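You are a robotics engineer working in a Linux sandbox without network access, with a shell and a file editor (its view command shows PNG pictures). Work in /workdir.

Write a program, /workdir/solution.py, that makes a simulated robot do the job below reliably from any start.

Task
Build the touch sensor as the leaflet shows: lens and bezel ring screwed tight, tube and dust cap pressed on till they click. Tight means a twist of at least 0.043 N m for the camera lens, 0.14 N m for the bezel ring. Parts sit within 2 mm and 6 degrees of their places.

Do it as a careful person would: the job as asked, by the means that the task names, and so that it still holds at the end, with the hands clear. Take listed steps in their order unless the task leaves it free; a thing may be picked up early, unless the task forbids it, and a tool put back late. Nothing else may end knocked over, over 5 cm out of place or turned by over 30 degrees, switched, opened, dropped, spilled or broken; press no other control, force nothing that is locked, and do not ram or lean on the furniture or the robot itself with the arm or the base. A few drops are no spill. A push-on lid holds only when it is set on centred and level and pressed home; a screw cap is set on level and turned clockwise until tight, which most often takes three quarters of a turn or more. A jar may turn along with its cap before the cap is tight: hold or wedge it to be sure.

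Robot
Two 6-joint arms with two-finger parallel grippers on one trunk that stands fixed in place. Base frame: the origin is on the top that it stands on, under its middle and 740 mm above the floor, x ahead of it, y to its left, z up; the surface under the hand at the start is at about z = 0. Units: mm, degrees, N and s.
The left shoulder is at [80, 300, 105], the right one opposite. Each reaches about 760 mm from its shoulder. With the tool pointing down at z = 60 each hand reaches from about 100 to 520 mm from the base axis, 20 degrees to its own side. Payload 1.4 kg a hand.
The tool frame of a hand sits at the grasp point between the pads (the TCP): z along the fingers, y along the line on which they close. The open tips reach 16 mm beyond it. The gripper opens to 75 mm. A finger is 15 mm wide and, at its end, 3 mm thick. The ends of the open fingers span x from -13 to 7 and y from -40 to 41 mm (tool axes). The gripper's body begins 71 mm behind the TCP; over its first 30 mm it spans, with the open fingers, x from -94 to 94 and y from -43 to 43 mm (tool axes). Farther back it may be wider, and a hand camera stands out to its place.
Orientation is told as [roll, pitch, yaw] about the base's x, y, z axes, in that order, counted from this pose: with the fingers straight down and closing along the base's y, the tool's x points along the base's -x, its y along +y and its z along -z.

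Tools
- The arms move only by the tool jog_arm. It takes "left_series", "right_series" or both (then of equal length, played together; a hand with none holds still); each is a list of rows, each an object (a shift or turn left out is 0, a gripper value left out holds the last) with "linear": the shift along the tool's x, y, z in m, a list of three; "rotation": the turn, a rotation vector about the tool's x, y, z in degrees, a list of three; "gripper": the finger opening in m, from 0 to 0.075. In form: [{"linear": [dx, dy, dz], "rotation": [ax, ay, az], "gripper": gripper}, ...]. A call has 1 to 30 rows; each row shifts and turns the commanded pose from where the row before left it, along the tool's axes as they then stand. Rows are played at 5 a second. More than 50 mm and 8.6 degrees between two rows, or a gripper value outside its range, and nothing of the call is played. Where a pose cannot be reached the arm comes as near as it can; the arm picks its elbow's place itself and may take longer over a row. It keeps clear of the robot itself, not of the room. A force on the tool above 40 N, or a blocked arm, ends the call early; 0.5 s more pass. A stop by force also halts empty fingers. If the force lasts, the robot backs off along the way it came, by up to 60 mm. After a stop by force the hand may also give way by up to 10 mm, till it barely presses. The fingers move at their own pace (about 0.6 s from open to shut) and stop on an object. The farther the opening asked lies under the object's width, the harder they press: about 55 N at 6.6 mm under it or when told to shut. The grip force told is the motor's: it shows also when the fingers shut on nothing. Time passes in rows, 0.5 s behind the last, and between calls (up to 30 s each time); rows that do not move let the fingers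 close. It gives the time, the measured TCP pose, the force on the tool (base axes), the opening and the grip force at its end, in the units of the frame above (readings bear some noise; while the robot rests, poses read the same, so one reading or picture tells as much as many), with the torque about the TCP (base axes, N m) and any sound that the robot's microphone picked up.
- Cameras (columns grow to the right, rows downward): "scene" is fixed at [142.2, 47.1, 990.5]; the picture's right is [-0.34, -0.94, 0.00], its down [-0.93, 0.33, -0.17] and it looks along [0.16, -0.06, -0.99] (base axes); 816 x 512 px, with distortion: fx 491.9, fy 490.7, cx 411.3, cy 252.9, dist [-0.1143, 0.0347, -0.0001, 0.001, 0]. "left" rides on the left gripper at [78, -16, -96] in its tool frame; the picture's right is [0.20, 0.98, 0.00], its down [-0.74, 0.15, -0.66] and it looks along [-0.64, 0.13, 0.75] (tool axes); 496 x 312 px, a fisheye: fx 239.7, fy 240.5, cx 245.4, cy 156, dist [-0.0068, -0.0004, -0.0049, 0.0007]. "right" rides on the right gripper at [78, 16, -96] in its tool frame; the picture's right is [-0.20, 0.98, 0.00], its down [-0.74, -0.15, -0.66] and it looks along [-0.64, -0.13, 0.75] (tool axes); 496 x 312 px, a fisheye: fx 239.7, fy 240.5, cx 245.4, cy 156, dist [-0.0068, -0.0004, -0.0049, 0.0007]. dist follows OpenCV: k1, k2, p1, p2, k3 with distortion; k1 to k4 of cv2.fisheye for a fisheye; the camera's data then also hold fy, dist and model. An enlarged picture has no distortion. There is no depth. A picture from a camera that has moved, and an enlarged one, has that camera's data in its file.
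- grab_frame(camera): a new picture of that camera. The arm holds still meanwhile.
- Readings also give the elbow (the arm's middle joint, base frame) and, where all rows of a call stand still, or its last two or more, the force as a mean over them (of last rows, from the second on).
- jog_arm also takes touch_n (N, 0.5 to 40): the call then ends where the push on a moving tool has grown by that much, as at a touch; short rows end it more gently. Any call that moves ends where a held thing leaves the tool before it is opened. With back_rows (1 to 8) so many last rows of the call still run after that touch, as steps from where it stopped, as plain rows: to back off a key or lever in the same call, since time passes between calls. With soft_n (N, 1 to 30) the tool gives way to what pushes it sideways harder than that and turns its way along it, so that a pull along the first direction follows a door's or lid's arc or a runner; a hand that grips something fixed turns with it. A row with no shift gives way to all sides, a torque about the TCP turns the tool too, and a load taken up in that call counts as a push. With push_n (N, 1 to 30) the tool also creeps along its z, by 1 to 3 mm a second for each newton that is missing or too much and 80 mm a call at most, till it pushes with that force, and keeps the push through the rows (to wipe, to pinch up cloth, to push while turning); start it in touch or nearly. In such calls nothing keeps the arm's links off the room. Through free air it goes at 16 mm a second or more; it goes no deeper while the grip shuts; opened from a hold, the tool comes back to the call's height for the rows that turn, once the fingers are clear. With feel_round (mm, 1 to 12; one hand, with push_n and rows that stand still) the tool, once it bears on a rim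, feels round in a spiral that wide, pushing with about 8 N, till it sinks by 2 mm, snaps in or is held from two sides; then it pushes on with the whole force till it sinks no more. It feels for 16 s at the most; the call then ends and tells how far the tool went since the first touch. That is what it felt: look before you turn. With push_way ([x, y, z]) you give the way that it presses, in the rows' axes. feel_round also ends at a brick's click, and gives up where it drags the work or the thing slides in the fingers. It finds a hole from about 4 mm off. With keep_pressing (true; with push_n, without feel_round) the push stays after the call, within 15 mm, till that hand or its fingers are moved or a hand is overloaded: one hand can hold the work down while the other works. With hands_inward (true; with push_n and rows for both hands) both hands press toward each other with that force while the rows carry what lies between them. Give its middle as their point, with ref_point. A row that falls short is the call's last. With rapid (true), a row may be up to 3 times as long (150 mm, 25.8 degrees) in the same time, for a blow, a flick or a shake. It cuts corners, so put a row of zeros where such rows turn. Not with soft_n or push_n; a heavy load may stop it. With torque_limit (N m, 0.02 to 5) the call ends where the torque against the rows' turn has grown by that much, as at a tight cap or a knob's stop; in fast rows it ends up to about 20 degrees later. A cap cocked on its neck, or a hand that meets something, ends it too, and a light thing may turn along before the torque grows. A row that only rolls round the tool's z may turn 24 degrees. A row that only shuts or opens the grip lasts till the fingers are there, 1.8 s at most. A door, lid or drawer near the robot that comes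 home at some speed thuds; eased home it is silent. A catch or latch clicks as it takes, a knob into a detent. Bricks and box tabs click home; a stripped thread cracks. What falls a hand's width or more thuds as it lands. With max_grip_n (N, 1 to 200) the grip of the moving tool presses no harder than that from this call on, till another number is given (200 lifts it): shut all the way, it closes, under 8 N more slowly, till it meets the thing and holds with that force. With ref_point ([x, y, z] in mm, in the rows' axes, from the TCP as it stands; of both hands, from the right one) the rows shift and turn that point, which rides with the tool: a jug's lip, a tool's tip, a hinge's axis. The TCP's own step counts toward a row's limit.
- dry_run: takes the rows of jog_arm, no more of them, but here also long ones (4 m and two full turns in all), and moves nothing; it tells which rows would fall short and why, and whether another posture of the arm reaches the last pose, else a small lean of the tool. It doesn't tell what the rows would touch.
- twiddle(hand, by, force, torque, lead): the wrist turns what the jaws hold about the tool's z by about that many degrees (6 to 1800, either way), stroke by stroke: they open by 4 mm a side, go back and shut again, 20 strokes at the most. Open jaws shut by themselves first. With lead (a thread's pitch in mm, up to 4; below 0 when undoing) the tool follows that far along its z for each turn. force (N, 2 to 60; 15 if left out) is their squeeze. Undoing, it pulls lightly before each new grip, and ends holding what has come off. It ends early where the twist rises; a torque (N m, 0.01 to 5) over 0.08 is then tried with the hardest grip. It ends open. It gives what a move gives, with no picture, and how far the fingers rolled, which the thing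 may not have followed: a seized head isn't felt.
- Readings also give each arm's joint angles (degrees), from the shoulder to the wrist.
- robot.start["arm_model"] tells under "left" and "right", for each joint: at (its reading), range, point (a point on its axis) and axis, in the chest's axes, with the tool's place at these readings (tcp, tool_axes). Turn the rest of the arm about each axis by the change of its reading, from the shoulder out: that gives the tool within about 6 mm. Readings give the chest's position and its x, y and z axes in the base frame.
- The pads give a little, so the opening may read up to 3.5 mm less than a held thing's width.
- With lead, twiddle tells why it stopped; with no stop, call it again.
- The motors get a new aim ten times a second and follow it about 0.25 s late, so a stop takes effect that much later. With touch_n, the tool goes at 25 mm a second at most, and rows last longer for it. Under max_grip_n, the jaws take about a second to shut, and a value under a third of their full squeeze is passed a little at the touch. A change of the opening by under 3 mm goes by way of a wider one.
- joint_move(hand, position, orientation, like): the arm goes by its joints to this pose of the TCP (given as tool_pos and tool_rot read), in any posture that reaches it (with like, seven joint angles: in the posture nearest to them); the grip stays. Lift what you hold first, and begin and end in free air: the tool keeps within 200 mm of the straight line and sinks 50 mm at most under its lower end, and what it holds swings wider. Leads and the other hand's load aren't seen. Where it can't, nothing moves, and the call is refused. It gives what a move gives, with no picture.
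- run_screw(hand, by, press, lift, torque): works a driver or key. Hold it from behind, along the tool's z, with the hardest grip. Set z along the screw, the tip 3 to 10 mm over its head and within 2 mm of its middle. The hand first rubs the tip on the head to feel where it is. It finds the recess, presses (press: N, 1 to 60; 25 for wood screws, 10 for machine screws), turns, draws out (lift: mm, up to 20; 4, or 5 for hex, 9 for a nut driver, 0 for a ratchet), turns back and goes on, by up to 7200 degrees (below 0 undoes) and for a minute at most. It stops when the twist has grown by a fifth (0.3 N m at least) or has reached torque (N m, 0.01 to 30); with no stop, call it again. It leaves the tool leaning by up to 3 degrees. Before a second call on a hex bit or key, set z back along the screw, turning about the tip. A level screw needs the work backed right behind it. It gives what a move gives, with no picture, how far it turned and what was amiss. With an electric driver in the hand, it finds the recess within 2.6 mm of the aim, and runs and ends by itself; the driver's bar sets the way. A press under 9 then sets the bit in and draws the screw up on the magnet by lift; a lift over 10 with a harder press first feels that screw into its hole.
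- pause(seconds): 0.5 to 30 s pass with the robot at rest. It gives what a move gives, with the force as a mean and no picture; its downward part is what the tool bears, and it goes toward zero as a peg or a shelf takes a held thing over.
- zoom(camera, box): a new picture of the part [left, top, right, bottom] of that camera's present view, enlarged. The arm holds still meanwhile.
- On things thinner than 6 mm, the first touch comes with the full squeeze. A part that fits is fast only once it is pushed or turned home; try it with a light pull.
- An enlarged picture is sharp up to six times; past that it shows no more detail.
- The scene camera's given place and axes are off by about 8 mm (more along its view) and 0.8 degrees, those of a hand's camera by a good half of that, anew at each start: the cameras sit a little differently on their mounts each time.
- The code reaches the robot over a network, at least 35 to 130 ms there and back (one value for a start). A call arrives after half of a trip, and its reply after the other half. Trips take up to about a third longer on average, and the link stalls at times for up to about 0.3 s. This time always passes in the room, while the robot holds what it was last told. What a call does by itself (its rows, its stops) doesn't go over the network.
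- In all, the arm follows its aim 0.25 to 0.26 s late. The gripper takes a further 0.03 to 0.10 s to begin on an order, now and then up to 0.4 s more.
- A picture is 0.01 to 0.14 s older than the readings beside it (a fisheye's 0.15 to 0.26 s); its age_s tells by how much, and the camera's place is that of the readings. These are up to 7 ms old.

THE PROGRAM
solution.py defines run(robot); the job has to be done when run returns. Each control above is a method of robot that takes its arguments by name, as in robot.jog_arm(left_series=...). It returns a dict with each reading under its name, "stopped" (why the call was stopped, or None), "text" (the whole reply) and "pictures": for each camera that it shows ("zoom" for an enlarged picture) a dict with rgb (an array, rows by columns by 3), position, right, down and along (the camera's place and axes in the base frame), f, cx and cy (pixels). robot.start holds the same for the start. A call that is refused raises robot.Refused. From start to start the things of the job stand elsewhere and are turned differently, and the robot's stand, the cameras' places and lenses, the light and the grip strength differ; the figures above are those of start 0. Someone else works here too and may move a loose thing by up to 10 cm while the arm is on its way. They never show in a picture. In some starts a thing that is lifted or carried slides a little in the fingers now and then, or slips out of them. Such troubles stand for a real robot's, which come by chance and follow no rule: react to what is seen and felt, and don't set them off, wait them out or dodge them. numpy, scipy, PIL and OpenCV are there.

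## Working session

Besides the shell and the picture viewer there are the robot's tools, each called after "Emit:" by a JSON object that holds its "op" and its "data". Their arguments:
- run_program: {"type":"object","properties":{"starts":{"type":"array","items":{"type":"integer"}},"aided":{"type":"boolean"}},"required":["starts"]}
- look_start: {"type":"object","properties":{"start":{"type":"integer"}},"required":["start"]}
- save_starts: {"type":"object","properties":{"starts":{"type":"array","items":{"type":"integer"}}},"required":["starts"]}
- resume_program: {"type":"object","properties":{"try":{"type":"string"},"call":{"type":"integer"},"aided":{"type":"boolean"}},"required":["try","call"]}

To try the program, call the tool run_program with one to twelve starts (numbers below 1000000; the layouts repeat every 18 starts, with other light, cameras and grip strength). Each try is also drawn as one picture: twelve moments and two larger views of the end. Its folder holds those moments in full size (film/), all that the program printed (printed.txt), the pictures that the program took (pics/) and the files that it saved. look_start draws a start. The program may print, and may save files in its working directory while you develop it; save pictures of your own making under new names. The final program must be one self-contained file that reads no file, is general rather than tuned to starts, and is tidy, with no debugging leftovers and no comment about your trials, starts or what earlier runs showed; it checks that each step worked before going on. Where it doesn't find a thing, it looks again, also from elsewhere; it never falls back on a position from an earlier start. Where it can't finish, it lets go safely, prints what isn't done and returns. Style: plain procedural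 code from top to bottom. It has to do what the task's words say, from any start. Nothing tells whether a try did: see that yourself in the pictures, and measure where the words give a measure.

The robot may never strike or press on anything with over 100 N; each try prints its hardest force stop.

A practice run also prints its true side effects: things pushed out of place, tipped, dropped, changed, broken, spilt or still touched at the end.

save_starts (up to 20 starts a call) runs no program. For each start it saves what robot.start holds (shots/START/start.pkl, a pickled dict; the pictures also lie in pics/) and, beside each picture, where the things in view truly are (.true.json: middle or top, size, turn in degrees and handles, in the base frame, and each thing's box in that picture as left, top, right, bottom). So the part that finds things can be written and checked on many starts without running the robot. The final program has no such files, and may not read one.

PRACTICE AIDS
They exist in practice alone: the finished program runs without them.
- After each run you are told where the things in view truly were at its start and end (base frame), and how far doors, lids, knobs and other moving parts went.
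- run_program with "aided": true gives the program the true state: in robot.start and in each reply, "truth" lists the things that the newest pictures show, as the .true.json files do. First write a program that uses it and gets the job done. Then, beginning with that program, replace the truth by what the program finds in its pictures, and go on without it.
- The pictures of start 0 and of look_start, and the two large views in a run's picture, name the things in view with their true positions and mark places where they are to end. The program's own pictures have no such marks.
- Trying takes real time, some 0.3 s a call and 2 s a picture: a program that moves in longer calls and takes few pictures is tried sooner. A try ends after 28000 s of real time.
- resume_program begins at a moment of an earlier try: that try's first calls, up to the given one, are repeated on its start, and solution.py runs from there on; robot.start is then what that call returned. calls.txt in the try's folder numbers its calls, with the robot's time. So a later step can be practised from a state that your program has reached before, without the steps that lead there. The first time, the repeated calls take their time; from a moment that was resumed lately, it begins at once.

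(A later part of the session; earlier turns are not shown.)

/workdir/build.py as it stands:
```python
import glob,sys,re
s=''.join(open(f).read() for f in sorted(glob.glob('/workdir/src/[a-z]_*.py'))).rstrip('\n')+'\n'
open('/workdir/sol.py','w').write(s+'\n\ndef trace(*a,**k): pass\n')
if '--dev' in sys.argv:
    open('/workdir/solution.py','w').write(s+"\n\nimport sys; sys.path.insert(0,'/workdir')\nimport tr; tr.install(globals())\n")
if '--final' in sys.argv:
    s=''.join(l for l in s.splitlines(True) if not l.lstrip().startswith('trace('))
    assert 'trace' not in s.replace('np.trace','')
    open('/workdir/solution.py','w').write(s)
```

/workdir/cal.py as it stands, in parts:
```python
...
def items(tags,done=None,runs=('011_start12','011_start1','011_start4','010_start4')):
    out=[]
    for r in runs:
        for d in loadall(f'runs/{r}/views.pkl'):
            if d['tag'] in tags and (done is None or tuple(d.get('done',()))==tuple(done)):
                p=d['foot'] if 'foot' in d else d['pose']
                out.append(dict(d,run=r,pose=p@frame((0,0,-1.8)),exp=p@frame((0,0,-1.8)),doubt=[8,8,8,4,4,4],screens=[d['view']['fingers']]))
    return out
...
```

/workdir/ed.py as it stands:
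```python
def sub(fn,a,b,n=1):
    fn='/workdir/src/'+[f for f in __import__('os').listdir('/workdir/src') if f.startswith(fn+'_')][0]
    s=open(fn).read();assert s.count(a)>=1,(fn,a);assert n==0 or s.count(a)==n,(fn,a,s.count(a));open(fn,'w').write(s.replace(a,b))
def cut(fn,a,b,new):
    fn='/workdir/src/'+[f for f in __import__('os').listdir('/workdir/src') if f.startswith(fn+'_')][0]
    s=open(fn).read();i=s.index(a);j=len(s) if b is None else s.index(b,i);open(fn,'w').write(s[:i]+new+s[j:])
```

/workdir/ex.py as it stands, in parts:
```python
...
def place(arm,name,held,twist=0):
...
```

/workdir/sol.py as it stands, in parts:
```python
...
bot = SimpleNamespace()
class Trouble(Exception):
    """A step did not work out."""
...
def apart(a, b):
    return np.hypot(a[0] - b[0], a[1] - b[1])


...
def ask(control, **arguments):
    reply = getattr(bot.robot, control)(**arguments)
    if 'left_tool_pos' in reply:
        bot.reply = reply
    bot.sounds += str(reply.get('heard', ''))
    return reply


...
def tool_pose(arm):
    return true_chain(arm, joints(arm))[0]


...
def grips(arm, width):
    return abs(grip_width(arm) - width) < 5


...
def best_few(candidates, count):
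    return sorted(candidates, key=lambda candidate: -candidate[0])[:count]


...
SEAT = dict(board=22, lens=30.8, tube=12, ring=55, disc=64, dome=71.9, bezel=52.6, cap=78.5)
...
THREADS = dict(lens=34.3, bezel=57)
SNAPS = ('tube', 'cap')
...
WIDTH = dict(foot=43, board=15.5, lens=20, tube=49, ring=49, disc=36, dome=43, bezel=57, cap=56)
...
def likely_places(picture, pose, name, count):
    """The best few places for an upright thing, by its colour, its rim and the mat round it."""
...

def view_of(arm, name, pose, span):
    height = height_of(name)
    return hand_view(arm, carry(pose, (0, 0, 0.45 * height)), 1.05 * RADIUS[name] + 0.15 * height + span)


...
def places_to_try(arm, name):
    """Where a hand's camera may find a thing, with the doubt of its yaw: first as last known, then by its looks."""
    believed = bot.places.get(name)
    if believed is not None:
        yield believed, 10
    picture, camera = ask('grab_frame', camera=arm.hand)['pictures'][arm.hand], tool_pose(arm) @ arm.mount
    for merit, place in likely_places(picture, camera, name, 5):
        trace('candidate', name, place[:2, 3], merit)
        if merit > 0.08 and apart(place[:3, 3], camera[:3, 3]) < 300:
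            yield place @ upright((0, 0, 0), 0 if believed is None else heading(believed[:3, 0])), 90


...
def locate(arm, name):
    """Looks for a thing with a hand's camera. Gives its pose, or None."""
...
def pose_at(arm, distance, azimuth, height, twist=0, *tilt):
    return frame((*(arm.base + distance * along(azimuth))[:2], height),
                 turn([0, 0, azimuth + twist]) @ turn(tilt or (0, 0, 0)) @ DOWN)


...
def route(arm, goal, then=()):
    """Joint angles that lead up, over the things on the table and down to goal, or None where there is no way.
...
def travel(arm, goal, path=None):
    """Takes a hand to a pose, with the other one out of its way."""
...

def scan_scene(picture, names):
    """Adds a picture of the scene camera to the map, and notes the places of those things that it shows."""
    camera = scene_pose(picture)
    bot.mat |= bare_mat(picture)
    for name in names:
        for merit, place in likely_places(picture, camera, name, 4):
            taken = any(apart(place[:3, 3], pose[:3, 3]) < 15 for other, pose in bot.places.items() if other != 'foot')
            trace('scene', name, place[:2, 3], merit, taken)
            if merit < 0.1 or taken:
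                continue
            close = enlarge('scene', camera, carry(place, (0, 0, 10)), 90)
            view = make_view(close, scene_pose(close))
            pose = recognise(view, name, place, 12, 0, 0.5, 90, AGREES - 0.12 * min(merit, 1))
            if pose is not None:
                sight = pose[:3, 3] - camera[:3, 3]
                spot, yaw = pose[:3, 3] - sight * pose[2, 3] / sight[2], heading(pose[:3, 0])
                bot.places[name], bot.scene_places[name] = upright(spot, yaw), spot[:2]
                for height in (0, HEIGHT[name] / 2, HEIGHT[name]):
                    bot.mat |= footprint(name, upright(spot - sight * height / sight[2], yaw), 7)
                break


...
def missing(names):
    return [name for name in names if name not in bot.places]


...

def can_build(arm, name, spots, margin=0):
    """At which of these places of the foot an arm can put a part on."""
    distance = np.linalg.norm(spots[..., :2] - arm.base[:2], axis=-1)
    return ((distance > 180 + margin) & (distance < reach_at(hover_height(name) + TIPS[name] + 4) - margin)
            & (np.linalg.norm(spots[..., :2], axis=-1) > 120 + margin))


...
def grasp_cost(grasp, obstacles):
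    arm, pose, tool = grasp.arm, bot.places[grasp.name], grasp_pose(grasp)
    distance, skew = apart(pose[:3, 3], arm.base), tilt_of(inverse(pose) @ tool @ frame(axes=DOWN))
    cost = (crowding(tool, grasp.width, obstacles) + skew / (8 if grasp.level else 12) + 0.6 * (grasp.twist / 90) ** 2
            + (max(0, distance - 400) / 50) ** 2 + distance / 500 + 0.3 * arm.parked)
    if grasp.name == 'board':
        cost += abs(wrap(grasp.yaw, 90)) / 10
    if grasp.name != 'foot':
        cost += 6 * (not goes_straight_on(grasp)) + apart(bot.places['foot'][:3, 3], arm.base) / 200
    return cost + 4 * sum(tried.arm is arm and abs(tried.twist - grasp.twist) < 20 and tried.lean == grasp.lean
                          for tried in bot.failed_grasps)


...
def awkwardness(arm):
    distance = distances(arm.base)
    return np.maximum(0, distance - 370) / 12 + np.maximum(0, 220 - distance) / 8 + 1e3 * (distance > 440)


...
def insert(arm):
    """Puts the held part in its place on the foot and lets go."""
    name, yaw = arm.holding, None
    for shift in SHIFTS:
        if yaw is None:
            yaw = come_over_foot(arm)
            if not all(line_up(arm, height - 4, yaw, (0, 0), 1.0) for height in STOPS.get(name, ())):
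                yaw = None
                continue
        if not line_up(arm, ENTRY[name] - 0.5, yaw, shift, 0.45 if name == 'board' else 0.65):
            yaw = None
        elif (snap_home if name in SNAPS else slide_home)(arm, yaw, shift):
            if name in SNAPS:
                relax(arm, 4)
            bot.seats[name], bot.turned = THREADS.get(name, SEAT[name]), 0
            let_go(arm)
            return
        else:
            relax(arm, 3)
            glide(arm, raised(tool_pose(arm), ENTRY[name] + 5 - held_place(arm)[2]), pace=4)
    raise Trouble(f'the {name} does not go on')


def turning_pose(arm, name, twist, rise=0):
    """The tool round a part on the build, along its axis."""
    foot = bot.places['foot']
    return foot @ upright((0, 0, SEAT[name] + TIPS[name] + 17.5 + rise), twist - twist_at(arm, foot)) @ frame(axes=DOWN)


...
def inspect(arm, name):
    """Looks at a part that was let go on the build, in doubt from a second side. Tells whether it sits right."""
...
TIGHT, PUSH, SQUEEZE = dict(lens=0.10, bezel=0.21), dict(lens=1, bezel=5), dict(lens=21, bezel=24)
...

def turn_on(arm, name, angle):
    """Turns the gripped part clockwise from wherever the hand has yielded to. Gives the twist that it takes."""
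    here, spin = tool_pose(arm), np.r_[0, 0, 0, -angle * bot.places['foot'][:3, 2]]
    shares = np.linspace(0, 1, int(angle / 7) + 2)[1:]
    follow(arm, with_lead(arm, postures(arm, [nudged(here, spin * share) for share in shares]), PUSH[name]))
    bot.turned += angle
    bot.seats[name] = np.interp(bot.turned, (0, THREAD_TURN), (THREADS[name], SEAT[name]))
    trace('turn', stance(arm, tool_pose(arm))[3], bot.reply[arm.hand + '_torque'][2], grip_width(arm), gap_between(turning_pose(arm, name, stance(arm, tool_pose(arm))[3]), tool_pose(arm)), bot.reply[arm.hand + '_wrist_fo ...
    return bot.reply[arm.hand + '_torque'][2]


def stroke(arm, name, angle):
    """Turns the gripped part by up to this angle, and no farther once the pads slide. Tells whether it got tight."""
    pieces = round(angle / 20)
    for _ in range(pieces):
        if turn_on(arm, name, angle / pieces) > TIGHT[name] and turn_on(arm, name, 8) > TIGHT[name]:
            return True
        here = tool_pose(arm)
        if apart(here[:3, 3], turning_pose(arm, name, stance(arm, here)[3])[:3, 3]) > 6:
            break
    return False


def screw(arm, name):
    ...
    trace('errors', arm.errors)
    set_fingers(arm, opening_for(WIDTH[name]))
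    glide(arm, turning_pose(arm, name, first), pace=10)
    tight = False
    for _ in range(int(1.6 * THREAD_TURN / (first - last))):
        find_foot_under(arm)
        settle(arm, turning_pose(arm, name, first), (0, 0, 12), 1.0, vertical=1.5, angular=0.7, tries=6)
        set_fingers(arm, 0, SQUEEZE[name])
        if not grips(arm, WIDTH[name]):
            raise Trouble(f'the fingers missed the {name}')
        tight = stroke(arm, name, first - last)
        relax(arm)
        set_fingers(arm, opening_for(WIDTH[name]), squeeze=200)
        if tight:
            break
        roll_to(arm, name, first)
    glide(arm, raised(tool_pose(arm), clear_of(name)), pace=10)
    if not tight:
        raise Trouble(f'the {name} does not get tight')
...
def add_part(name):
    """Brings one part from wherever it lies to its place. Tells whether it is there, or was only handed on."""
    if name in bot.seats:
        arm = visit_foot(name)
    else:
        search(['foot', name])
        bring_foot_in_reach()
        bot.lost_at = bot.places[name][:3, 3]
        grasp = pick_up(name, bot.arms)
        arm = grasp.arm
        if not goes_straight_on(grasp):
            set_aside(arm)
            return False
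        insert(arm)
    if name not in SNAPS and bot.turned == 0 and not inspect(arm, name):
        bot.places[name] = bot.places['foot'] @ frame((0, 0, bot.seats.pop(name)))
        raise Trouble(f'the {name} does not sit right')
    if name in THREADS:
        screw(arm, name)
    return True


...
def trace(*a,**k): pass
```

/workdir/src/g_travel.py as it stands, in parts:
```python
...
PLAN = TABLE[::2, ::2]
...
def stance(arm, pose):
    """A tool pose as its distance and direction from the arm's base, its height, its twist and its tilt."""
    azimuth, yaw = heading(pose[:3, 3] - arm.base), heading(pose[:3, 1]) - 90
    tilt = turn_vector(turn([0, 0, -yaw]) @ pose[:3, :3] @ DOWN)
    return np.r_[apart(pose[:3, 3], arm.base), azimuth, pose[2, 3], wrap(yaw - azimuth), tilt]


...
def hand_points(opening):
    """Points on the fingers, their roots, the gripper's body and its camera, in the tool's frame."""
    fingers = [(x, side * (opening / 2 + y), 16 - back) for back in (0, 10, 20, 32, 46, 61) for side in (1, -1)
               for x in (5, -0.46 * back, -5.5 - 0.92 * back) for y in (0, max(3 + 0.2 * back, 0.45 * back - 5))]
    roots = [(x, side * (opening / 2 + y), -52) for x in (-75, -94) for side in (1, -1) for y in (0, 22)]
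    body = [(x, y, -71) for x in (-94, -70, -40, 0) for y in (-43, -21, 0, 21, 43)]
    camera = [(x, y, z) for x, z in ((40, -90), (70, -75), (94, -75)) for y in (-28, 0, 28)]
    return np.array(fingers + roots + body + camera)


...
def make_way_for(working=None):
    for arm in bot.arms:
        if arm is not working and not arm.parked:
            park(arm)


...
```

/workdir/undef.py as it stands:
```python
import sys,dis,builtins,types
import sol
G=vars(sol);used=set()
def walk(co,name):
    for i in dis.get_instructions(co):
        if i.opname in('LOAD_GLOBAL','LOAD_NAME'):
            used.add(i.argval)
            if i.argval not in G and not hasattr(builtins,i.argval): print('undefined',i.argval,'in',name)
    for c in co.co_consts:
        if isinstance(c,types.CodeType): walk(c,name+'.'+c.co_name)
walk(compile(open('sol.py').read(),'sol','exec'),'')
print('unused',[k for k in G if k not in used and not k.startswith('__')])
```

View /workdir/pics/m.png

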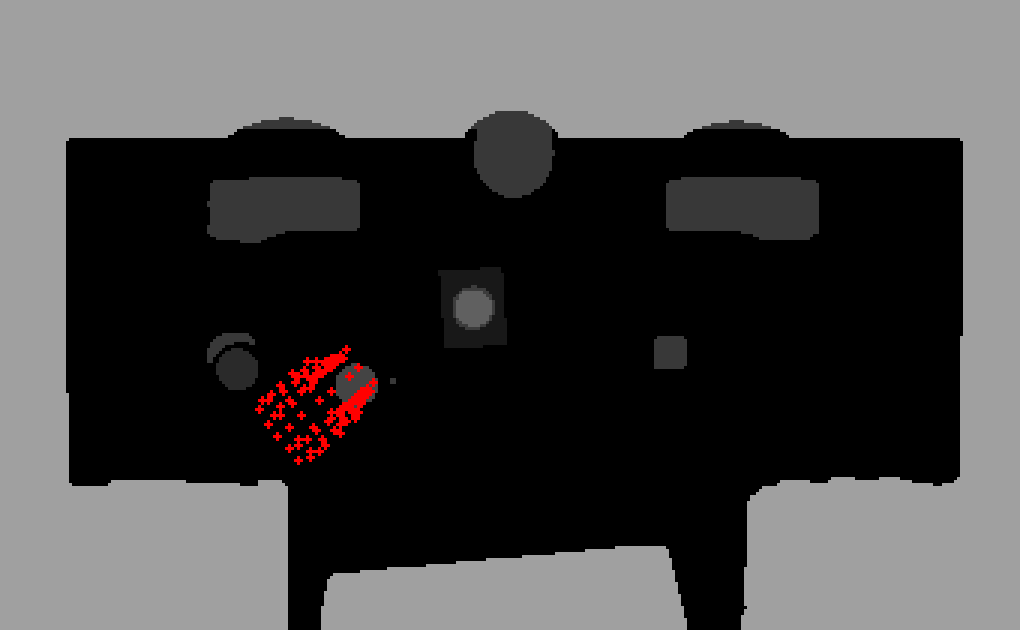

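```bash
cd /workdir; cat > e29.py <<'EOF'
from ed import *
# body
sub('g',"""    body = [(x, y, -71) for x in (-94, -70, -40, 0) for y in (-43, -21, 0, 21, 43)]
""","""    body = [(x, y, z) for x, z in ((-120, -130), (-100, -100), (-94, -71), (-70, -71), (-40, -71), (0, -71))
            for y in (-43, -21, 0, 21, 43)]
""")
# stroke
cut('i','def turn_on(','    shares = np.linspace(0, 1, int(angle / 7) + 2)','''def turn_on(arm, name, angle, level):
    """Turns the gripped part clockwise. Gives the twist that it takes.

    The hand goes on from wherever it has yielded to, but is brought back down where it has crept above a level.
    """
    here = tool_pose(arm)
    spin = np.r_[0, 0, min(0, level - here[2, 3]), -angle * bot.places['foot'][:3, 2]]
''')
sub('i','''    pieces = round(angle / 20)
    for _ in range(pieces):
        if turn_on(arm, name, angle / pieces) > TIGHT[name] and turn_on(arm, name, 8) > TIGHT[name]:
            return True
        here = tool_pose(arm)
        if apart(here[:3, 3], turning_pose(arm, name, stance(arm, here)[3])[:3, 3]) > 6:
''','''    pieces, level = round(angle / 20), tool_pose(arm)[2, 3]
    for _ in range(pieces):
        if all(turn_on(arm, name, piece, level) > TIGHT[name] for piece in (angle / pieces, 8)):
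            return True
        here = tool_pose(arm)
        if apart(here[:3, 3], turning_pose(arm, name, stance(arm, here)[3])[:3, 3]) > 6 or here[2, 3] > level + 3:
''')
# doubt
sub('i',"bot.seats[name], bot.turned = THREADS.get(name, SEAT[name]), 0","bot.seats[name], bot.turned, bot.in_doubt = THREADS.get(name, SEAT[name]), 0, name not in SNAPS")
sub('i',"""        if not grips(arm, WIDTH[name]):
            raise""","""        if not grips(arm, WIDTH[name]):
            bot.in_doubt = True
            raise""")
sub('j',"""    if name not in SNAPS and bot.turned == 0 and not inspect(arm, name):""","""    if bot.in_doubt and not inspect(arm, name):""")
sub('j',"""does not sit right')
""","""does not sit right')
    bot.in_doubt = False
""")
# mast
sub('h','''def can_build(''','''def past_mast(arm, spots):
    """A cost for how near an arm passes the robot's mast as it reaches out to these spots."""
    ways = spots[..., :2] - arm.base[:2]
    shares = np.clip(-(ways @ arm.base[:2]) / (np.sum(ways ** 2, axis=-1) + 1), 0, 1)
    return np.maximum(0, 100 - np.linalg.norm(arm.base[:2] + shares[..., None] * ways, axis=-1)) / 2


def can_build(''')
sub('h',"+ distance / 500 + 0.3 * arm.parked)","+ distance / 500 + past_mast(arm, pose[:3, 3]) + 0.3 * arm.parked)")
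sub('h',"""    return np.maximum(0, distance - 370) / 12 + np.maximum(0, 220 - distance) / 8 + 1e3 * (distance > 440)""",
"""    return (np.maximum(0, distance - 370) / 12 + np.maximum(0, 220 - distance) / 8 + 1e3 * (distance > 440)
            + past_mast(arm, PLAN))""")
# hints
sub('f',"""        if merit > 0.08 and apart(place[:3, 3], camera[:3, 3]) < 300:
""","""        bot.hints.setdefault(name, []).append((merit, place))
        if merit > 0.08 and apart(place[:3, 3], camera[:3, 3]) < 300:
""")
sub('g',"""    for arm in bot.arms:
        for azimuth, twist in ((55, -70)""","""    bot.hints = {name: [(0.3, None)] for name in names}
    for arm in bot.arms:
        for azimuth, twist in ((55, -70)""")
EOF
python e29.py; grep -n "def best_few" -A4 src/*.py; sed -n '/^def search/,$p' src/g_travel.py
```

```text
src/c_fit.py:187:def best_few(candidates, count):
src/c_fit.py-188-    return sorted(candidates, key=lambda candidate: -candidate[0])[:count]
src/c_fit.py-189-
src/c_fit.py-190-
src/c_fit.py-191-def fit(views, shape, guesses, span, depth, swing, screens=(), count=3):
def search(names):
    """Finds things with the scene camera, with the arms in one place and another, and at last with the hands."""
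    for azimuth in (70, 5):
        if missing(names):
            for arm in bot.arms:
                if azimuth != 70 or not arm.parked:
                    park(arm, azimuth)
                    arm.parked &= azimuth == 70
            picture = ask('grab_frame', camera='scene')['pictures']['scene']
            bot.first_scene = bot.first_scene or picture
            scan_scene(picture, missing(names))
            if azimuth == 70 and bot.fallen in missing(names) and 'foot' in bot.places:
                spot_fallen(picture, bot.fallen)
    bot.hints = {name: [(0.3, None)] for name in names}
    for arm in bot.arms:
        for azimuth, twist in ((55, -70), (0, -70), (0, 0), (-50, 0), (-50, -70), (20, 70)):
            goal = pose_at(arm, 215, azimuth * arm.side, 125, twist * arm.side)
            if missing(names) and route(arm, goal):
                travel(arm, goal)
                for name in missing(names):
                    locate(arm, name)
    if missing(names):
        raise Trouble('not found: ' + ', '.join(missing(names)))
```

```bash
cd /workdir; cat > e30.py <<'EOF'
from ed import *
sub('f',"        bot.hints.setdefault(name, []).append((merit, place))\n","")
sub('f',"""    picture, camera = ask('grab_frame', camera=arm.hand)['pictures'][arm.hand], tool_pose(arm) @ arm.mount
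""","""    picture, camera = wide_view(arm)
""",2)
sub('f','''def view_of(''','''def wide_view(arm):
    """The whole picture of a hand's camera, and that camera's pose."""
    return ask('grab_frame', camera=arm.hand)['pictures'][arm.hand], tool_pose(arm) @ arm.mount


def view_of(''')
sub('g',"""            taken = any(apart(place[:3, 3], pose[:3, 3]) < 15 for other, pose in bot.places.items() if other != 'foot')
            trace('scene', name, place[:2, 3], merit, taken)
            if merit < 0.1 or taken:
""","""            trace('scene', name, place[:2, 3], merit)
            if merit < 0.1 or taken(place):
""")
sub('g','''def scan_scene(''','''def taken(place):
    return any(apart(place[:3, 3], pose[:3, 3]) < 15 for name, pose in bot.places.items() if name != 'foot')


def scan_scene(''')
cut('g',"    bot.hints = {",None,'''    search_with_hands(names)
    if missing(names):
        raise Trouble('not found: ' + ', '.join(missing(names)))
''')
sub('g','''def search(names):''','''def search_with_hands(names):
    """Looks round with the hands' cameras. What is only glimpsed is noted too, for a closer look when it is needed."""
    glimpses = []
    for arm in bot.arms:
        for azimuth, twist in ((55, -70), (0, -70), (0, 0), (-50, 0), (-50, -70), (20, 70)):
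            goal = pose_at(arm, 215, azimuth * arm.side, 125, twist * arm.side)
            if missing(names) and route(arm, goal):
                travel(arm, goal)
                for name in missing(names):
                    if locate(arm, name) is None:
                        glimpses += [(*found, name) for found in likely_places(*wide_view(arm), name, 2)]
    for merit, place, name in best_few(glimpses, len(glimpses)):
        trace('candidate glimpse', name, place[:2, 3], merit)
        if merit > 0.3 and name not in bot.places and not taken(place):
            bot.places[name], bot.scene_places[name] = place, None


def search(names):''')
EOF
python e30.py; python build.py --dev; python undef.py; awk 'length>120 && !/trace\(/' src/*.py; grep -h "candidate" runs/027_start*/out.txt | awk '{print $3, $NF=="" ? $(NF-1):$0}' | sed 's/|.*//' | awk '$NF>0.25' | head -60
```

```text
unused ['run']
bezel 71 candidate bezel [-14. 208.] 0.67  
bezel 101 candidate bezel [-24. 158.] 0.34  
bezel 101 candidate bezel [  0. 104.] 0.28  
bezel 113 candidate bezel [-10. 162.] 0.39  
bezel 119 candidate bezel [-28. 170.] 0.64  
bezel 119 candidate bezel [-48. 204.] 0.36  
bezel 119 candidate bezel [-68. 238.] 0.32  
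tube 515 candidate tube [ 176. -156.] 0.46  
tube 515 candidate tube [ -48. -108.] 0.42  
board 38 candidate board [ 166. -142.] 0.50  
board 50 candidate board [134. 364.] 0.54  
board 67 candidate board [ 136. -254.] 0.37  
board 74 candidate board [ 142. -264.] 0.57  
board 98 candidate board [ 140. -318.] 0.53  
ring 544 candidate ring [188. 220.] 1.20  
board 83 candidate board [146.  38.] 0.50  
cap 65 candidate cap [ 202. -496.] 0.27  
cap 95 candidate cap [ 230. -438.] 1.05  
board 112 candidate board [360. 212.] 0.55  
board 71 candidate board [ 312. -174.] 0.51  
```

Emit:
{"op": "run_program", "data": {"starts": [2005,2018,2022,2023,2024,2025,2026,2027,2028,2032,2033,2041], "aided": true}}

```text
start 2005: the program ran to its end; ended at 1253 s after 1139 calls; force stops 0; side effects: none; picture: runs/028_start2005/film.png
truly, at the start (base frame, mm): sensor foot middle [228.0, 92.0, 15.0], turned 178.0 degrees; camera board middle [208.0, -312.0, 8.0], turned -152.0 degrees; light ring middle [235.0, -179.0, 7.0], turned -20.0 degrees; acrylic disc middle [328.0, 16.0, 7.0], turned -91.0 degrees; gel dome middle [65.0, 164.0, 11.0], turned -4.0 degrees; camera lens middle [94.0, 95.0, 10.0], turned -33.0 degrees; sensor tube middle [8.0, -99.0, 24.0], turned 69.0 degrees; bezel ring middle [-39.0, 198.0, 17.0], turned -19.0 degrees; dust cap middle [284.0, 196.0, 11.0], turned -131.0 degrees
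truly, at the end (base frame, mm): sensor foot middle [228.0, 92.0, 15.0], turned 178.0 degrees; sensor tube middle [228.0, 92.0, 36.0], turned 58.0 degrees; bezel ring middle [228.0, 92.0, 70.0], turned 119.0 degrees; dust cap middle [228.0, 92.0, 89.0], turned 172.0 degrees; second sensor tote middle [-160.0, 560.0, 38.0], turned 90.0 degrees; first sensor tote middle [-160.0, -360.0, 38.0], turned 90.0 degrees; lens holder middle [145.0, -105.0, 6.0], turned 90.0 degrees
760 bezel: the bezel has slipped out
796 bezel: the bezel is not where it was
1253 The touch sensor is built.

start 2018: the program ran to its end; ended at 1042 s after 842 calls; force stops 0; side effects: none; picture: runs/028_start2018/film.png
truly, at the start (base frame, mm): sensor foot middle [279.0, -73.0, 15.0], turned 133.0 degrees; camera board middle [355.0, 224.0, 8.0], turned 32.0 degrees; light ring middle [80.0, 119.0, 7.0], turned -59.0 degrees; acrylic disc middle [332.0, 125.0, 7.0], turned -43.0 degrees; gel dome middle [242.0, -243.0, 11.0], turned -15.0 degrees; camera lens middle [271.0, 155.0, 10.0], turned 154.0 degrees; sensor tube middle [152.0, -138.0, 24.0], turned 105.0 degrees; bezel ring middle [197.0, 68.0, 17.0], turned -1.0 degrees; dust cap middle [231.0, -431.0, 11.0], turned 1.0 degrees; first sensor tote middle [510.0, 410.0, 38.0], turned -90.0 degrees; lens holder middle [205.0, 155.0, 6.0], turned -90.0 degrees; second sensor tote middle [510.0, -510.0, 38.0], turned -90.0 degrees; leaflet middle [522.0, -32.0, 133.0], turned -91.0 degrees
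truly, at the end (base frame, mm): sensor foot middle [282.0, -73.0, 15.0], turned 118.0 degrees; camera board middle [283.0, -73.0, 30.0], turned 119.0 degrees; light ring middle [283.0, -73.0, 62.0], turned 173.0 degrees; acrylic disc middle [282.0, -73.0, 71.0], turned -176.0 degrees; camera lens middle [283.0, -73.0, 41.0], turned 85.0 degrees; sensor tube middle [282.0, -73.0, 36.0], turned 77.0 degrees; bezel ring middle [282.0, -73.0, 70.0], turned -40.0 degrees; dust cap middle [282.0, -73.0, 89.0], turned 70.0 degrees; second sensor tote middle [510.0, -510.0, 38.0], turned -90.0 degrees; first sensor tote middle [510.0, 410.0, 38.0], turned -90.0 degrees; lens holder middle [205.0, 155.0, 6.0], turned -90.0 degrees
116 board: the board is no longer where it was seen
1042 The touch sensor is built.

start 2022: the program ran to its end; ended at 852 s after 693 calls; force stops 0; side effects: none; picture: runs/028_start2022/film.png
truly, at the start (base frame, mm): sensor foot middle [228.0, 28.0, 15.0], turned 104.0 degrees; camera board middle [268.0, 204.0, 8.0], turned 98.0 degrees; light ring middle [159.0, 183.0, 7.0], turned 59.0 degrees; acrylic disc middle [327.0, 133.0, 7.0], turned -17.0 degrees; gel dome middle [433.0, -25.0, 11.0], turned -92.0 degrees; camera lens middle [377.0, 291.0, 10.0], turned -94.0 degrees; sensor tube middle [340.0, 48.0, 24.0], turned -104.0 degrees; bezel ring middle [299.0, -164.0, 17.0], turned -103.0 degrees; dust cap middle [287.0, -261.0, 11.0], turned -16.0 degrees; lens holder middle [255.0, 305.0, 6.0], turned -90.0 degrees; second sensor tote middle [560.0, -360.0, 38.0], turned -90.0 degrees; leaflet middle [601.0, 39.0, 133.0], turned -95.0 degrees; first sensor tote middle [560.0, 560.0, 38.0], turned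 -90.0 degrees
truly, at the end (base frame, mm): sensor foot middle [228.0, 28.0, 15.0], turned 104.0 degrees; camera board middle [228.0, 28.0, 30.0], turned 104.0 degrees; acrylic disc middle [228.0, 28.0, 71.0], turned -43.0 degrees; gel dome middle [227.0, 28.0, 83.0], turned -154.0 degrees; camera lens middle [228.0, 28.0, 41.0], turned -151.0 degrees; sensor tube middle [228.0, 28.0, 36.0], turned -120.0 degrees; bezel ring middle [228.0, 28.0, 70.0], turned -8.0 degrees; dust cap middle [228.0, 28.0, 89.0], turned 37.0 degrees; lens holder middle [255.0, 305.0, 6.0], turned -90.0 degrees; first sensor tote middle [560.0, 560.0, 38.0], turned -90.0 degrees; grease tin middle [255.0, -945.0, 18.0], turned -80.0 degrees
852 The touch sensor is built.

start 2023: the program ran to its end; ended at 1109 s after 1068 calls; force stops 0; side effects: none; picture: runs/028_start2023/film.png
truly, at the start (base frame, mm): sensor foot middle [228.0, 92.0, 15.0], turned 178.0 degrees; camera board middle [208.0, -312.0, 8.0], turned -152.0 degrees; light ring middle [235.0, -179.0, 7.0], turned -20.0 degrees; acrylic disc middle [328.0, 16.0, 7.0], turned -91.0 degrees; gel dome middle [65.0, 164.0, 11.0], turned -4.0 degrees; camera lens middle [94.0, 95.0, 10.0], turned -33.0 degrees; sensor tube middle [8.0, -99.0, 24.0], turned 69.0 degrees; bezel ring middle [-39.0, 198.0, 17.0], turned -19.0 degrees; dust cap middle [284.0, 196.0, 11.0], turned -131.0 degrees; lens holder middle [145.0, -105.0, 6.0], turned 90.0 degrees
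truly, at the end (base frame, mm): sensor foot middle [228.0, 92.0, 15.0], turned 178.0 degrees; camera board middle [228.0, 92.0, 30.0], turned 178.0 degrees; light ring middle [227.0, 92.0, 62.0], turned -30.0 degrees; acrylic disc middle [227.0, 92.0, 71.0], turned -65.0 degrees; gel dome middle [228.0, 92.0, 83.0], turned 0.0 degrees; camera lens middle [228.0, 92.0, 41.0], turned -3.0 degrees; sensor tube middle [228.0, 92.0, 36.0], turned 37.0 degrees; bezel ring middle [228.0, 92.0, 70.0], turned 109.0 degrees; dust cap middle [228.0, 92.0, 89.0], turned -156.0 degrees; second sensor tote middle [-160.0, 560.0, 38.0], turned 90.0 degrees; first sensor tote middle [-160.0, -360.0, 38.0], turned 90.0 degrees; lens holder middle [145.0, -105.0, 6.0], turned 90.0 degrees
439 tube: a move fell short
477 tube: a move fell short
1109 The touch sensor is built.

start 2024: the program ran to its end; ended at 869 s after 681 calls; force stops 0; side effects: none; picture: runs/028_start2024/film.png
truly, at the start (base frame, mm): sensor foot middle [159.0, 16.0, 15.0], turned -4.0 degrees; camera board middle [213.0, -154.0, 8.0], turned -108.0 degrees; light ring middle [354.0, 266.0, 7.0], turned 75.0 degrees; acrylic disc middle [269.0, -91.0, 7.0], turned 32.0 degrees; gel dome middle [287.0, -346.0, 11.0], turned -78.0 degrees; camera lens middle [294.0, 34.0, 10.0], turned -107.0 degrees; sensor tube middle [145.0, 239.0, 24.0], turned -74.0 degrees; bezel ring middle [373.0, 11.0, 17.0], turned 100.0 degrees; dust cap middle [332.0, -254.0, 11.0], turned -173.0 degrees; lens holder middle [255.0, 205.0, 6.0], turned -90.0 degrees; first sensor tote middle [560.0, 460.0, 38.0], turned -90.0 degrees; second sensor tote middle [560.0, -460.0, 38.0], turned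 -90.0 degrees; leaflet middle [593.0, -12.0, 133.0], turned -99.0 degrees
truly, at the end (base frame, mm): sensor foot middle [159.0, 15.0, 15.0], turned -14.0 degrees; light ring middle [159.0, 15.0, 62.0], turned 31.0 degrees; sensor tube middle [159.0, 15.0, 36.0], turned -150.0 degrees; bezel ring middle [159.0, 15.0, 70.0], turned 93.0 degrees; dust cap middle [159.0, 15.0, 89.0], turned -135.0 degrees; lens holder middle [255.0, 205.0, 6.0], turned -90.0 degrees; first sensor tote middle [560.0, 460.0, 38.0], turned -90.0 degrees; second sensor tote middle [560.0, -460.0, 38.0], turned -90.0 degrees
869 The touch sensor is built.

start 2025: the program ran to its end; ended at 884 s after 736 calls; force stops 0; side effects: none; picture: runs/028_start2025/film.png
truly, at the start (base frame, mm): sensor foot middle [297.0, 49.0, 15.0], turned 74.0 degrees; camera board middle [138.0, 195.0, 8.0], turned -19.0 degrees; light ring middle [342.0, 179.0, 7.0], turned -158.0 degrees; acrylic disc middle [189.0, -228.0, 7.0], turned -132.0 degrees; gel dome middle [194.0, -146.0, 11.0], turned 141.0 degrees; camera lens middle [198.0, 115.0, 10.0], turned 10.0 degrees; sensor tube middle [409.0, -7.0, 24.0], turned -62.0 degrees; bezel ring middle [338.0, -196.0, 17.0], turned 157.0 degrees; dust cap middle [328.0, -100.0, 11.0], turned -163.0 degrees; lens holder middle [255.0, 205.0, 6.0], turned -90.0 degrees; first sensor tote middle [560.0, 460.0, 38.0], turned -90.0 degrees; second sensor tote middle [560.0, -460.0, 38.0], turned -90.0 degrees; leaflet middle [619.0, -30.0, 133.0], turned -92.0 degrees
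truly, at the end (base frame, mm): sensor foot middle [240.0, -10.0, 15.0], turned 58.0 degrees; light ring middle [240.0, -9.0, 62.0], turned 162.0 degrees; sensor tube middle [240.0, -10.0, 36.0], turned -122.0 degrees; bezel ring middle [240.0, -10.0, 70.0], turned -168.0 degrees; dust cap middle [240.0, -10.0, 89.0], turned -145.0 degrees; lens holder middle [255.0, 205.0, 6.0], turned -90.0 degrees; second sensor tote middle [560.0, -460.0, 38.0], turned -90.0 degrees; first sensor tote middle [560.0, 460.0, 38.0], turned -90.0 degrees
884 The touch sensor is built.

start 2026: the program ran to its end; ended at 799 s after 656 calls; force stops 0; side effects: none; picture: runs/028_start2026/film.png
truly, at the start (base frame, mm): sensor foot middle [209.0, 67.0, 15.0], turned -171.0 degrees; camera board middle [436.0, -53.0, 8.0], turned -37.0 degrees; light ring middle [346.0, 412.0, 7.0], turned 71.0 degrees; acrylic disc middle [290.0, 245.0, 7.0], turned 112.0 degrees; gel dome middle [149.0, -66.0, 11.0], turned -82.0 degrees; camera lens middle [315.0, 156.0, 10.0], turned 40.0 degrees; sensor tube middle [382.0, 66.0, 24.0], turned -150.0 degrees; bezel ring middle [198.0, -172.0, 17.0], turned -163.0 degrees; dust cap middle [282.0, -51.0, 11.0], turned -55.0 degrees; lens holder middle [255.0, 305.0, 6.0], turned -90.0 degrees; second sensor tote middle [560.0, -360.0, 38.0], turned -90.0 degrees; leaflet middle [587.0, 42.0, 133.0], turned -95.0 degrees; first sensor tote middle [560.0, 560.0, 38.0], turned -90.0 degrees
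truly, at the end (base frame, mm): sensor foot middle [209.0, 70.0, 15.0], turned -174.0 degrees; camera board middle [209.0, 70.0, 30.0], turned -175.0 degrees; light ring middle [209.0, 69.0, 62.0], turned -87.0 degrees; acrylic disc middle [209.0, 69.0, 71.0], turned 66.0 degrees; camera lens middle [209.0, 70.0, 41.0], turned 9.0 degrees; sensor tube middle [209.0, 70.0, 36.0], turned -130.0 degrees; bezel ring middle [209.0, 70.0, 70.0], turned 106.0 degrees; dust cap middle [209.0, 70.0, 89.0], turned -27.0 degrees; lens holder middle [255.0, 305.0, 6.0], turned -90.0 degrees; first sensor tote middle [560.0, 560.0, 38.0], turned -90.0 degrees; grease tin middle [255.0, -945.0, 18.0], turned -80.0 degrees
799 The touch sensor is built.

start 2027: the program ran to its end; ended at 1014 s after 778 calls; force stops 0; side effects: none; picture: runs/028_start2027/film.png
truly, at the start (base frame, mm): sensor foot middle [428.0, 105.0, 15.0], turned 125.0 degrees; camera board middle [152.0, 147.0, 8.0], turned 162.0 degrees; light ring middle [392.0, 316.0, 7.0], turned 146.0 degrees; acrylic disc middle [176.0, 69.0, 7.0], turned 21.0 degrees; gel dome middle [196.0, -85.0, 11.0], turned 89.0 degrees; camera lens middle [252.0, 486.0, 10.0], turned 60.0 degrees; sensor tube middle [260.0, 155.0, 24.0], turned 92.0 degrees; bezel ring middle [431.0, -136.0, 17.0], turned -69.0 degrees; dust cap middle [220.0, -204.0, 11.0], turned 66.0 degrees; lens holder middle [255.0, 305.0, 6.0], turned -90.0 degrees; second sensor tote middle [560.0, -360.0, 38.0], turned -90.0 degrees; leaflet middle [611.0, 52.0, 133.0], turned -89.0 degrees; first sensor tote middle [560.0, 560.0, 38.0], turned -90.0 degrees
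truly, at the end (base frame, mm): sensor foot middle [367.0, 180.0, 15.0], turned -174.0 degrees; light ring middle [367.0, 180.0, 62.0], turned 120.0 degrees; camera lens middle [367.0, 180.0, 41.0], turned -5.0 degrees; sensor tube middle [367.0, 180.0, 36.0], turned 101.0 degrees; bezel ring middle [367.0, 180.0, 70.0], turned -21.0 degrees; dust cap middle [367.0, 180.0, 89.0], turned -153.0 degrees; lens holder middle [255.0, 305.0, 6.0], turned -90.0 degrees; grease tin middle [255.0, -945.0, 18.0], turned -80.0 degrees
1014 The touch sensor is built.

start 2028: the program ran to its end; ended at 833 s after 686 calls; force stops 0; side effects: none; picture: runs/028_start2028/film.png
truly, at the start (base frame, mm): sensor foot middle [124.0, 81.0, 15.0], turned 42.0 degrees; camera board middle [419.0, -112.0, 8.0], turned 166.0 degrees; light ring middle [380.0, 112.0, 7.0], turned -52.0 degrees; acrylic disc middle [342.0, -208.0, 7.0], turned 57.0 degrees; gel dome middle [252.0, -220.0, 11.0], turned -44.0 degrees; camera lens middle [309.0, 179.0, 10.0], turned 31.0 degrees; sensor tube middle [252.0, 70.0, 24.0], turned -166.0 degrees; bezel ring middle [150.0, -57.0, 17.0], turned 121.0 degrees; dust cap middle [267.0, -30.0, 11.0], turned 166.0 degrees; lens holder middle [255.0, 205.0, 6.0], turned -90.0 degrees; first sensor tote middle [560.0, 460.0, 38.0], turned -90.0 degrees; second sensor tote middle [560.0, -460.0, 38.0], turned -90.0 degrees; leaflet middle [589.0, -73.0, 133.0], turned -83.0 degrees
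truly, at the end (base frame, mm): sensor foot middle [124.0, 81.0, 15.0], turned 42.0 degrees; camera board middle [124.0, 82.0, 30.0], turned 42.0 degrees; light ring middle [124.0, 82.0, 62.0], turned -35.0 degrees; camera lens middle [124.0, 82.0, 41.0], turned -14.0 degrees; sensor tube middle [124.0, 81.0, 36.0], turned 171.0 degrees; bezel ring middle [124.0, 81.0, 70.0], turned 127.0 degrees; dust cap middle [124.0, 81.0, 89.0], turned 151.0 degrees; lens holder middle [255.0, 205.0, 6.0], turned -90.0 degrees; second sensor tote middle [560.0, -460.0, 38.0], turned -90.0 degrees; first sensor tote middle [560.0, 460.0, 38.0], turned -90.0 degrees
833 The touch sensor is built.

start 2032: the program ran to its end; ended at 965 s after 1788 calls; force stops 0; side effects: none; picture: runs/028_start2032/film.png
truly, at the start (base frame, mm): sensor foot middle [268.0, 55.0, 15.0], turned 12.0 degrees; light ring middle [382.0, 351.0, 7.0], turned 50.0 degrees; acrylic disc middle [158.0, 112.0, 7.0], turned -51.0 degrees; gel dome middle [156.0, -36.0, 11.0], turned 86.0 degrees; camera lens middle [188.0, 329.0, 10.0], turned -112.0 degrees; sensor tube middle [293.0, 215.0, 24.0], turned 67.0 degrees; bezel ring middle [230.0, -74.0, 17.0], turned 176.0 degrees; dust cap middle [187.0, -194.0, 11.0], turned 137.0 degrees; lens holder middle [255.0, 305.0, 6.0], turned -90.0 degrees; second sensor tote middle [560.0, -360.0, 38.0], turned -90.0 degrees; leaflet middle [563.0, 128.0, 133.0], turned -94.0 degrees; first sensor tote middle [560.0, 560.0, 38.0], turned -90.0 degrees
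truly, at the end (base frame, mm): sensor foot middle [269.0, 55.0, 15.0], turned 11.0 degrees; camera board middle [269.0, 55.0, 30.0], turned 11.0 degrees; light ring middle [268.0, 55.0, 62.0], turned 79.0 degrees; camera lens middle [269.0, 55.0, 41.0], turned 137.0 degrees; sensor tube middle [269.0, 55.0, 36.0], turned 36.0 degrees; bezel ring middle [269.0, 55.0, 70.0], turned -166.0 degrees; dust cap middle [269.0, 55.0, 89.0], turned 58.0 degrees; lens holder middle [255.0, 305.0, 6.0], turned -90.0 degrees; first sensor tote middle [560.0, 560.0, 38.0], turned -90.0 degrees
71 board: a move fell short
125 board: a move fell short
965 The touch sensor is built.

start 2033: the program ran to its end; ended at 972 s after 915 calls; force stops 0; side effects: none; picture: runs/028_start2033/film.png
truly, at the start (base frame, mm): sensor foot middle [236.0, -153.0, 15.0], turned -80.0 degrees; camera board middle [159.0, -286.0, 8.0], turned 102.0 degrees; light ring middle [170.0, 224.0, 7.0], turned -169.0 degrees; acrylic disc middle [282.0, -307.0, 7.0], turned -57.0 degrees; gel dome middle [158.0, -425.0, 11.0], turned -168.0 degrees; sensor tube middle [23.0, -154.0, 24.0], turned -162.0 degrees; bezel ring middle [289.0, -457.0, 17.0], turned 50.0 degrees; dust cap middle [361.0, -73.0, 11.0], turned 42.0 degrees; first sensor tote middle [510.0, 310.0, 38.0], turned -90.0 degrees; leaflet middle [592.0, -233.0, 133.0], turned -89.0 degrees; second sensor tote middle [510.0, -610.0, 38.0], turned -90.0 degrees
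truly, at the end (base frame, mm): sensor foot middle [238.0, -152.0, 15.0], turned -84.0 degrees; camera board middle [238.0, -152.0, 30.0], turned -85.0 degrees; light ring middle [238.0, -152.0, 62.0], turned 101.0 degrees; gel dome middle [238.0, -152.0, 83.0], turned -120.0 degrees; camera lens middle [238.0, -152.0, 41.0], turned -176.0 degrees; sensor tube middle [238.0, -152.0, 36.0], turned 68.0 degrees; bezel ring middle [238.0, -152.0, 70.0], turned 19.0 degrees; dust cap middle [238.0, -152.0, 89.0], turned 27.0 degrees; second sensor tote middle [510.0, -610.0, 38.0], turned -90.0 degrees; first sensor tote middle [510.0, 310.0, 38.0], turned -90.0 degrees
105 board: the board is no longer where it was seen
972 The touch sensor is built.

start 2041: the program ran to its end; ended at 976 s after 956 calls; force stops 0; side effects: none; picture: runs/028_start2041/film.png
truly, at the start (base frame, mm): sensor foot middle [228.0, 92.0, 15.0], turned 178.0 degrees; camera board middle [208.0, -312.0, 8.0], turned -152.0 degrees; light ring middle [235.0, -179.0, 7.0], turned -20.0 degrees; acrylic disc middle [328.0, 16.0, 7.0], turned -91.0 degrees; gel dome middle [65.0, 164.0, 11.0], turned -4.0 degrees; camera lens middle [94.0, 95.0, 10.0], turned -33.0 degrees; sensor tube middle [8.0, -99.0, 24.0], turned 69.0 degrees; bezel ring middle [-39.0, 198.0, 17.0], turned -19.0 degrees; dust cap middle [284.0, 196.0, 11.0], turned -131.0 degrees; lens holder middle [145.0, -105.0, 6.0], turned 90.0 degrees
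truly, at the end (base frame, mm): sensor foot middle [228.0, 92.0, 15.0], turned 178.0 degrees; acrylic disc middle [228.0, 93.0, 71.0], turned -64.0 degrees; sensor tube middle [228.0, 92.0, 36.0], turned 52.0 degrees; bezel ring middle [228.0, 92.0, 70.0], turned 107.0 degrees; dust cap middle [228.0, 92.0, 89.0], turned -156.0 degrees; second sensor tote middle [-160.0, 560.0, 38.0], turned 90.0 degrees; first sensor tote middle [-160.0, -360.0, 38.0], turned 90.0 degrees; lens holder middle [145.0, -105.0, 6.0], turned 90.0 degrees
36 board: the board is no longer where it was seen
976 The touch sensor is built.
```

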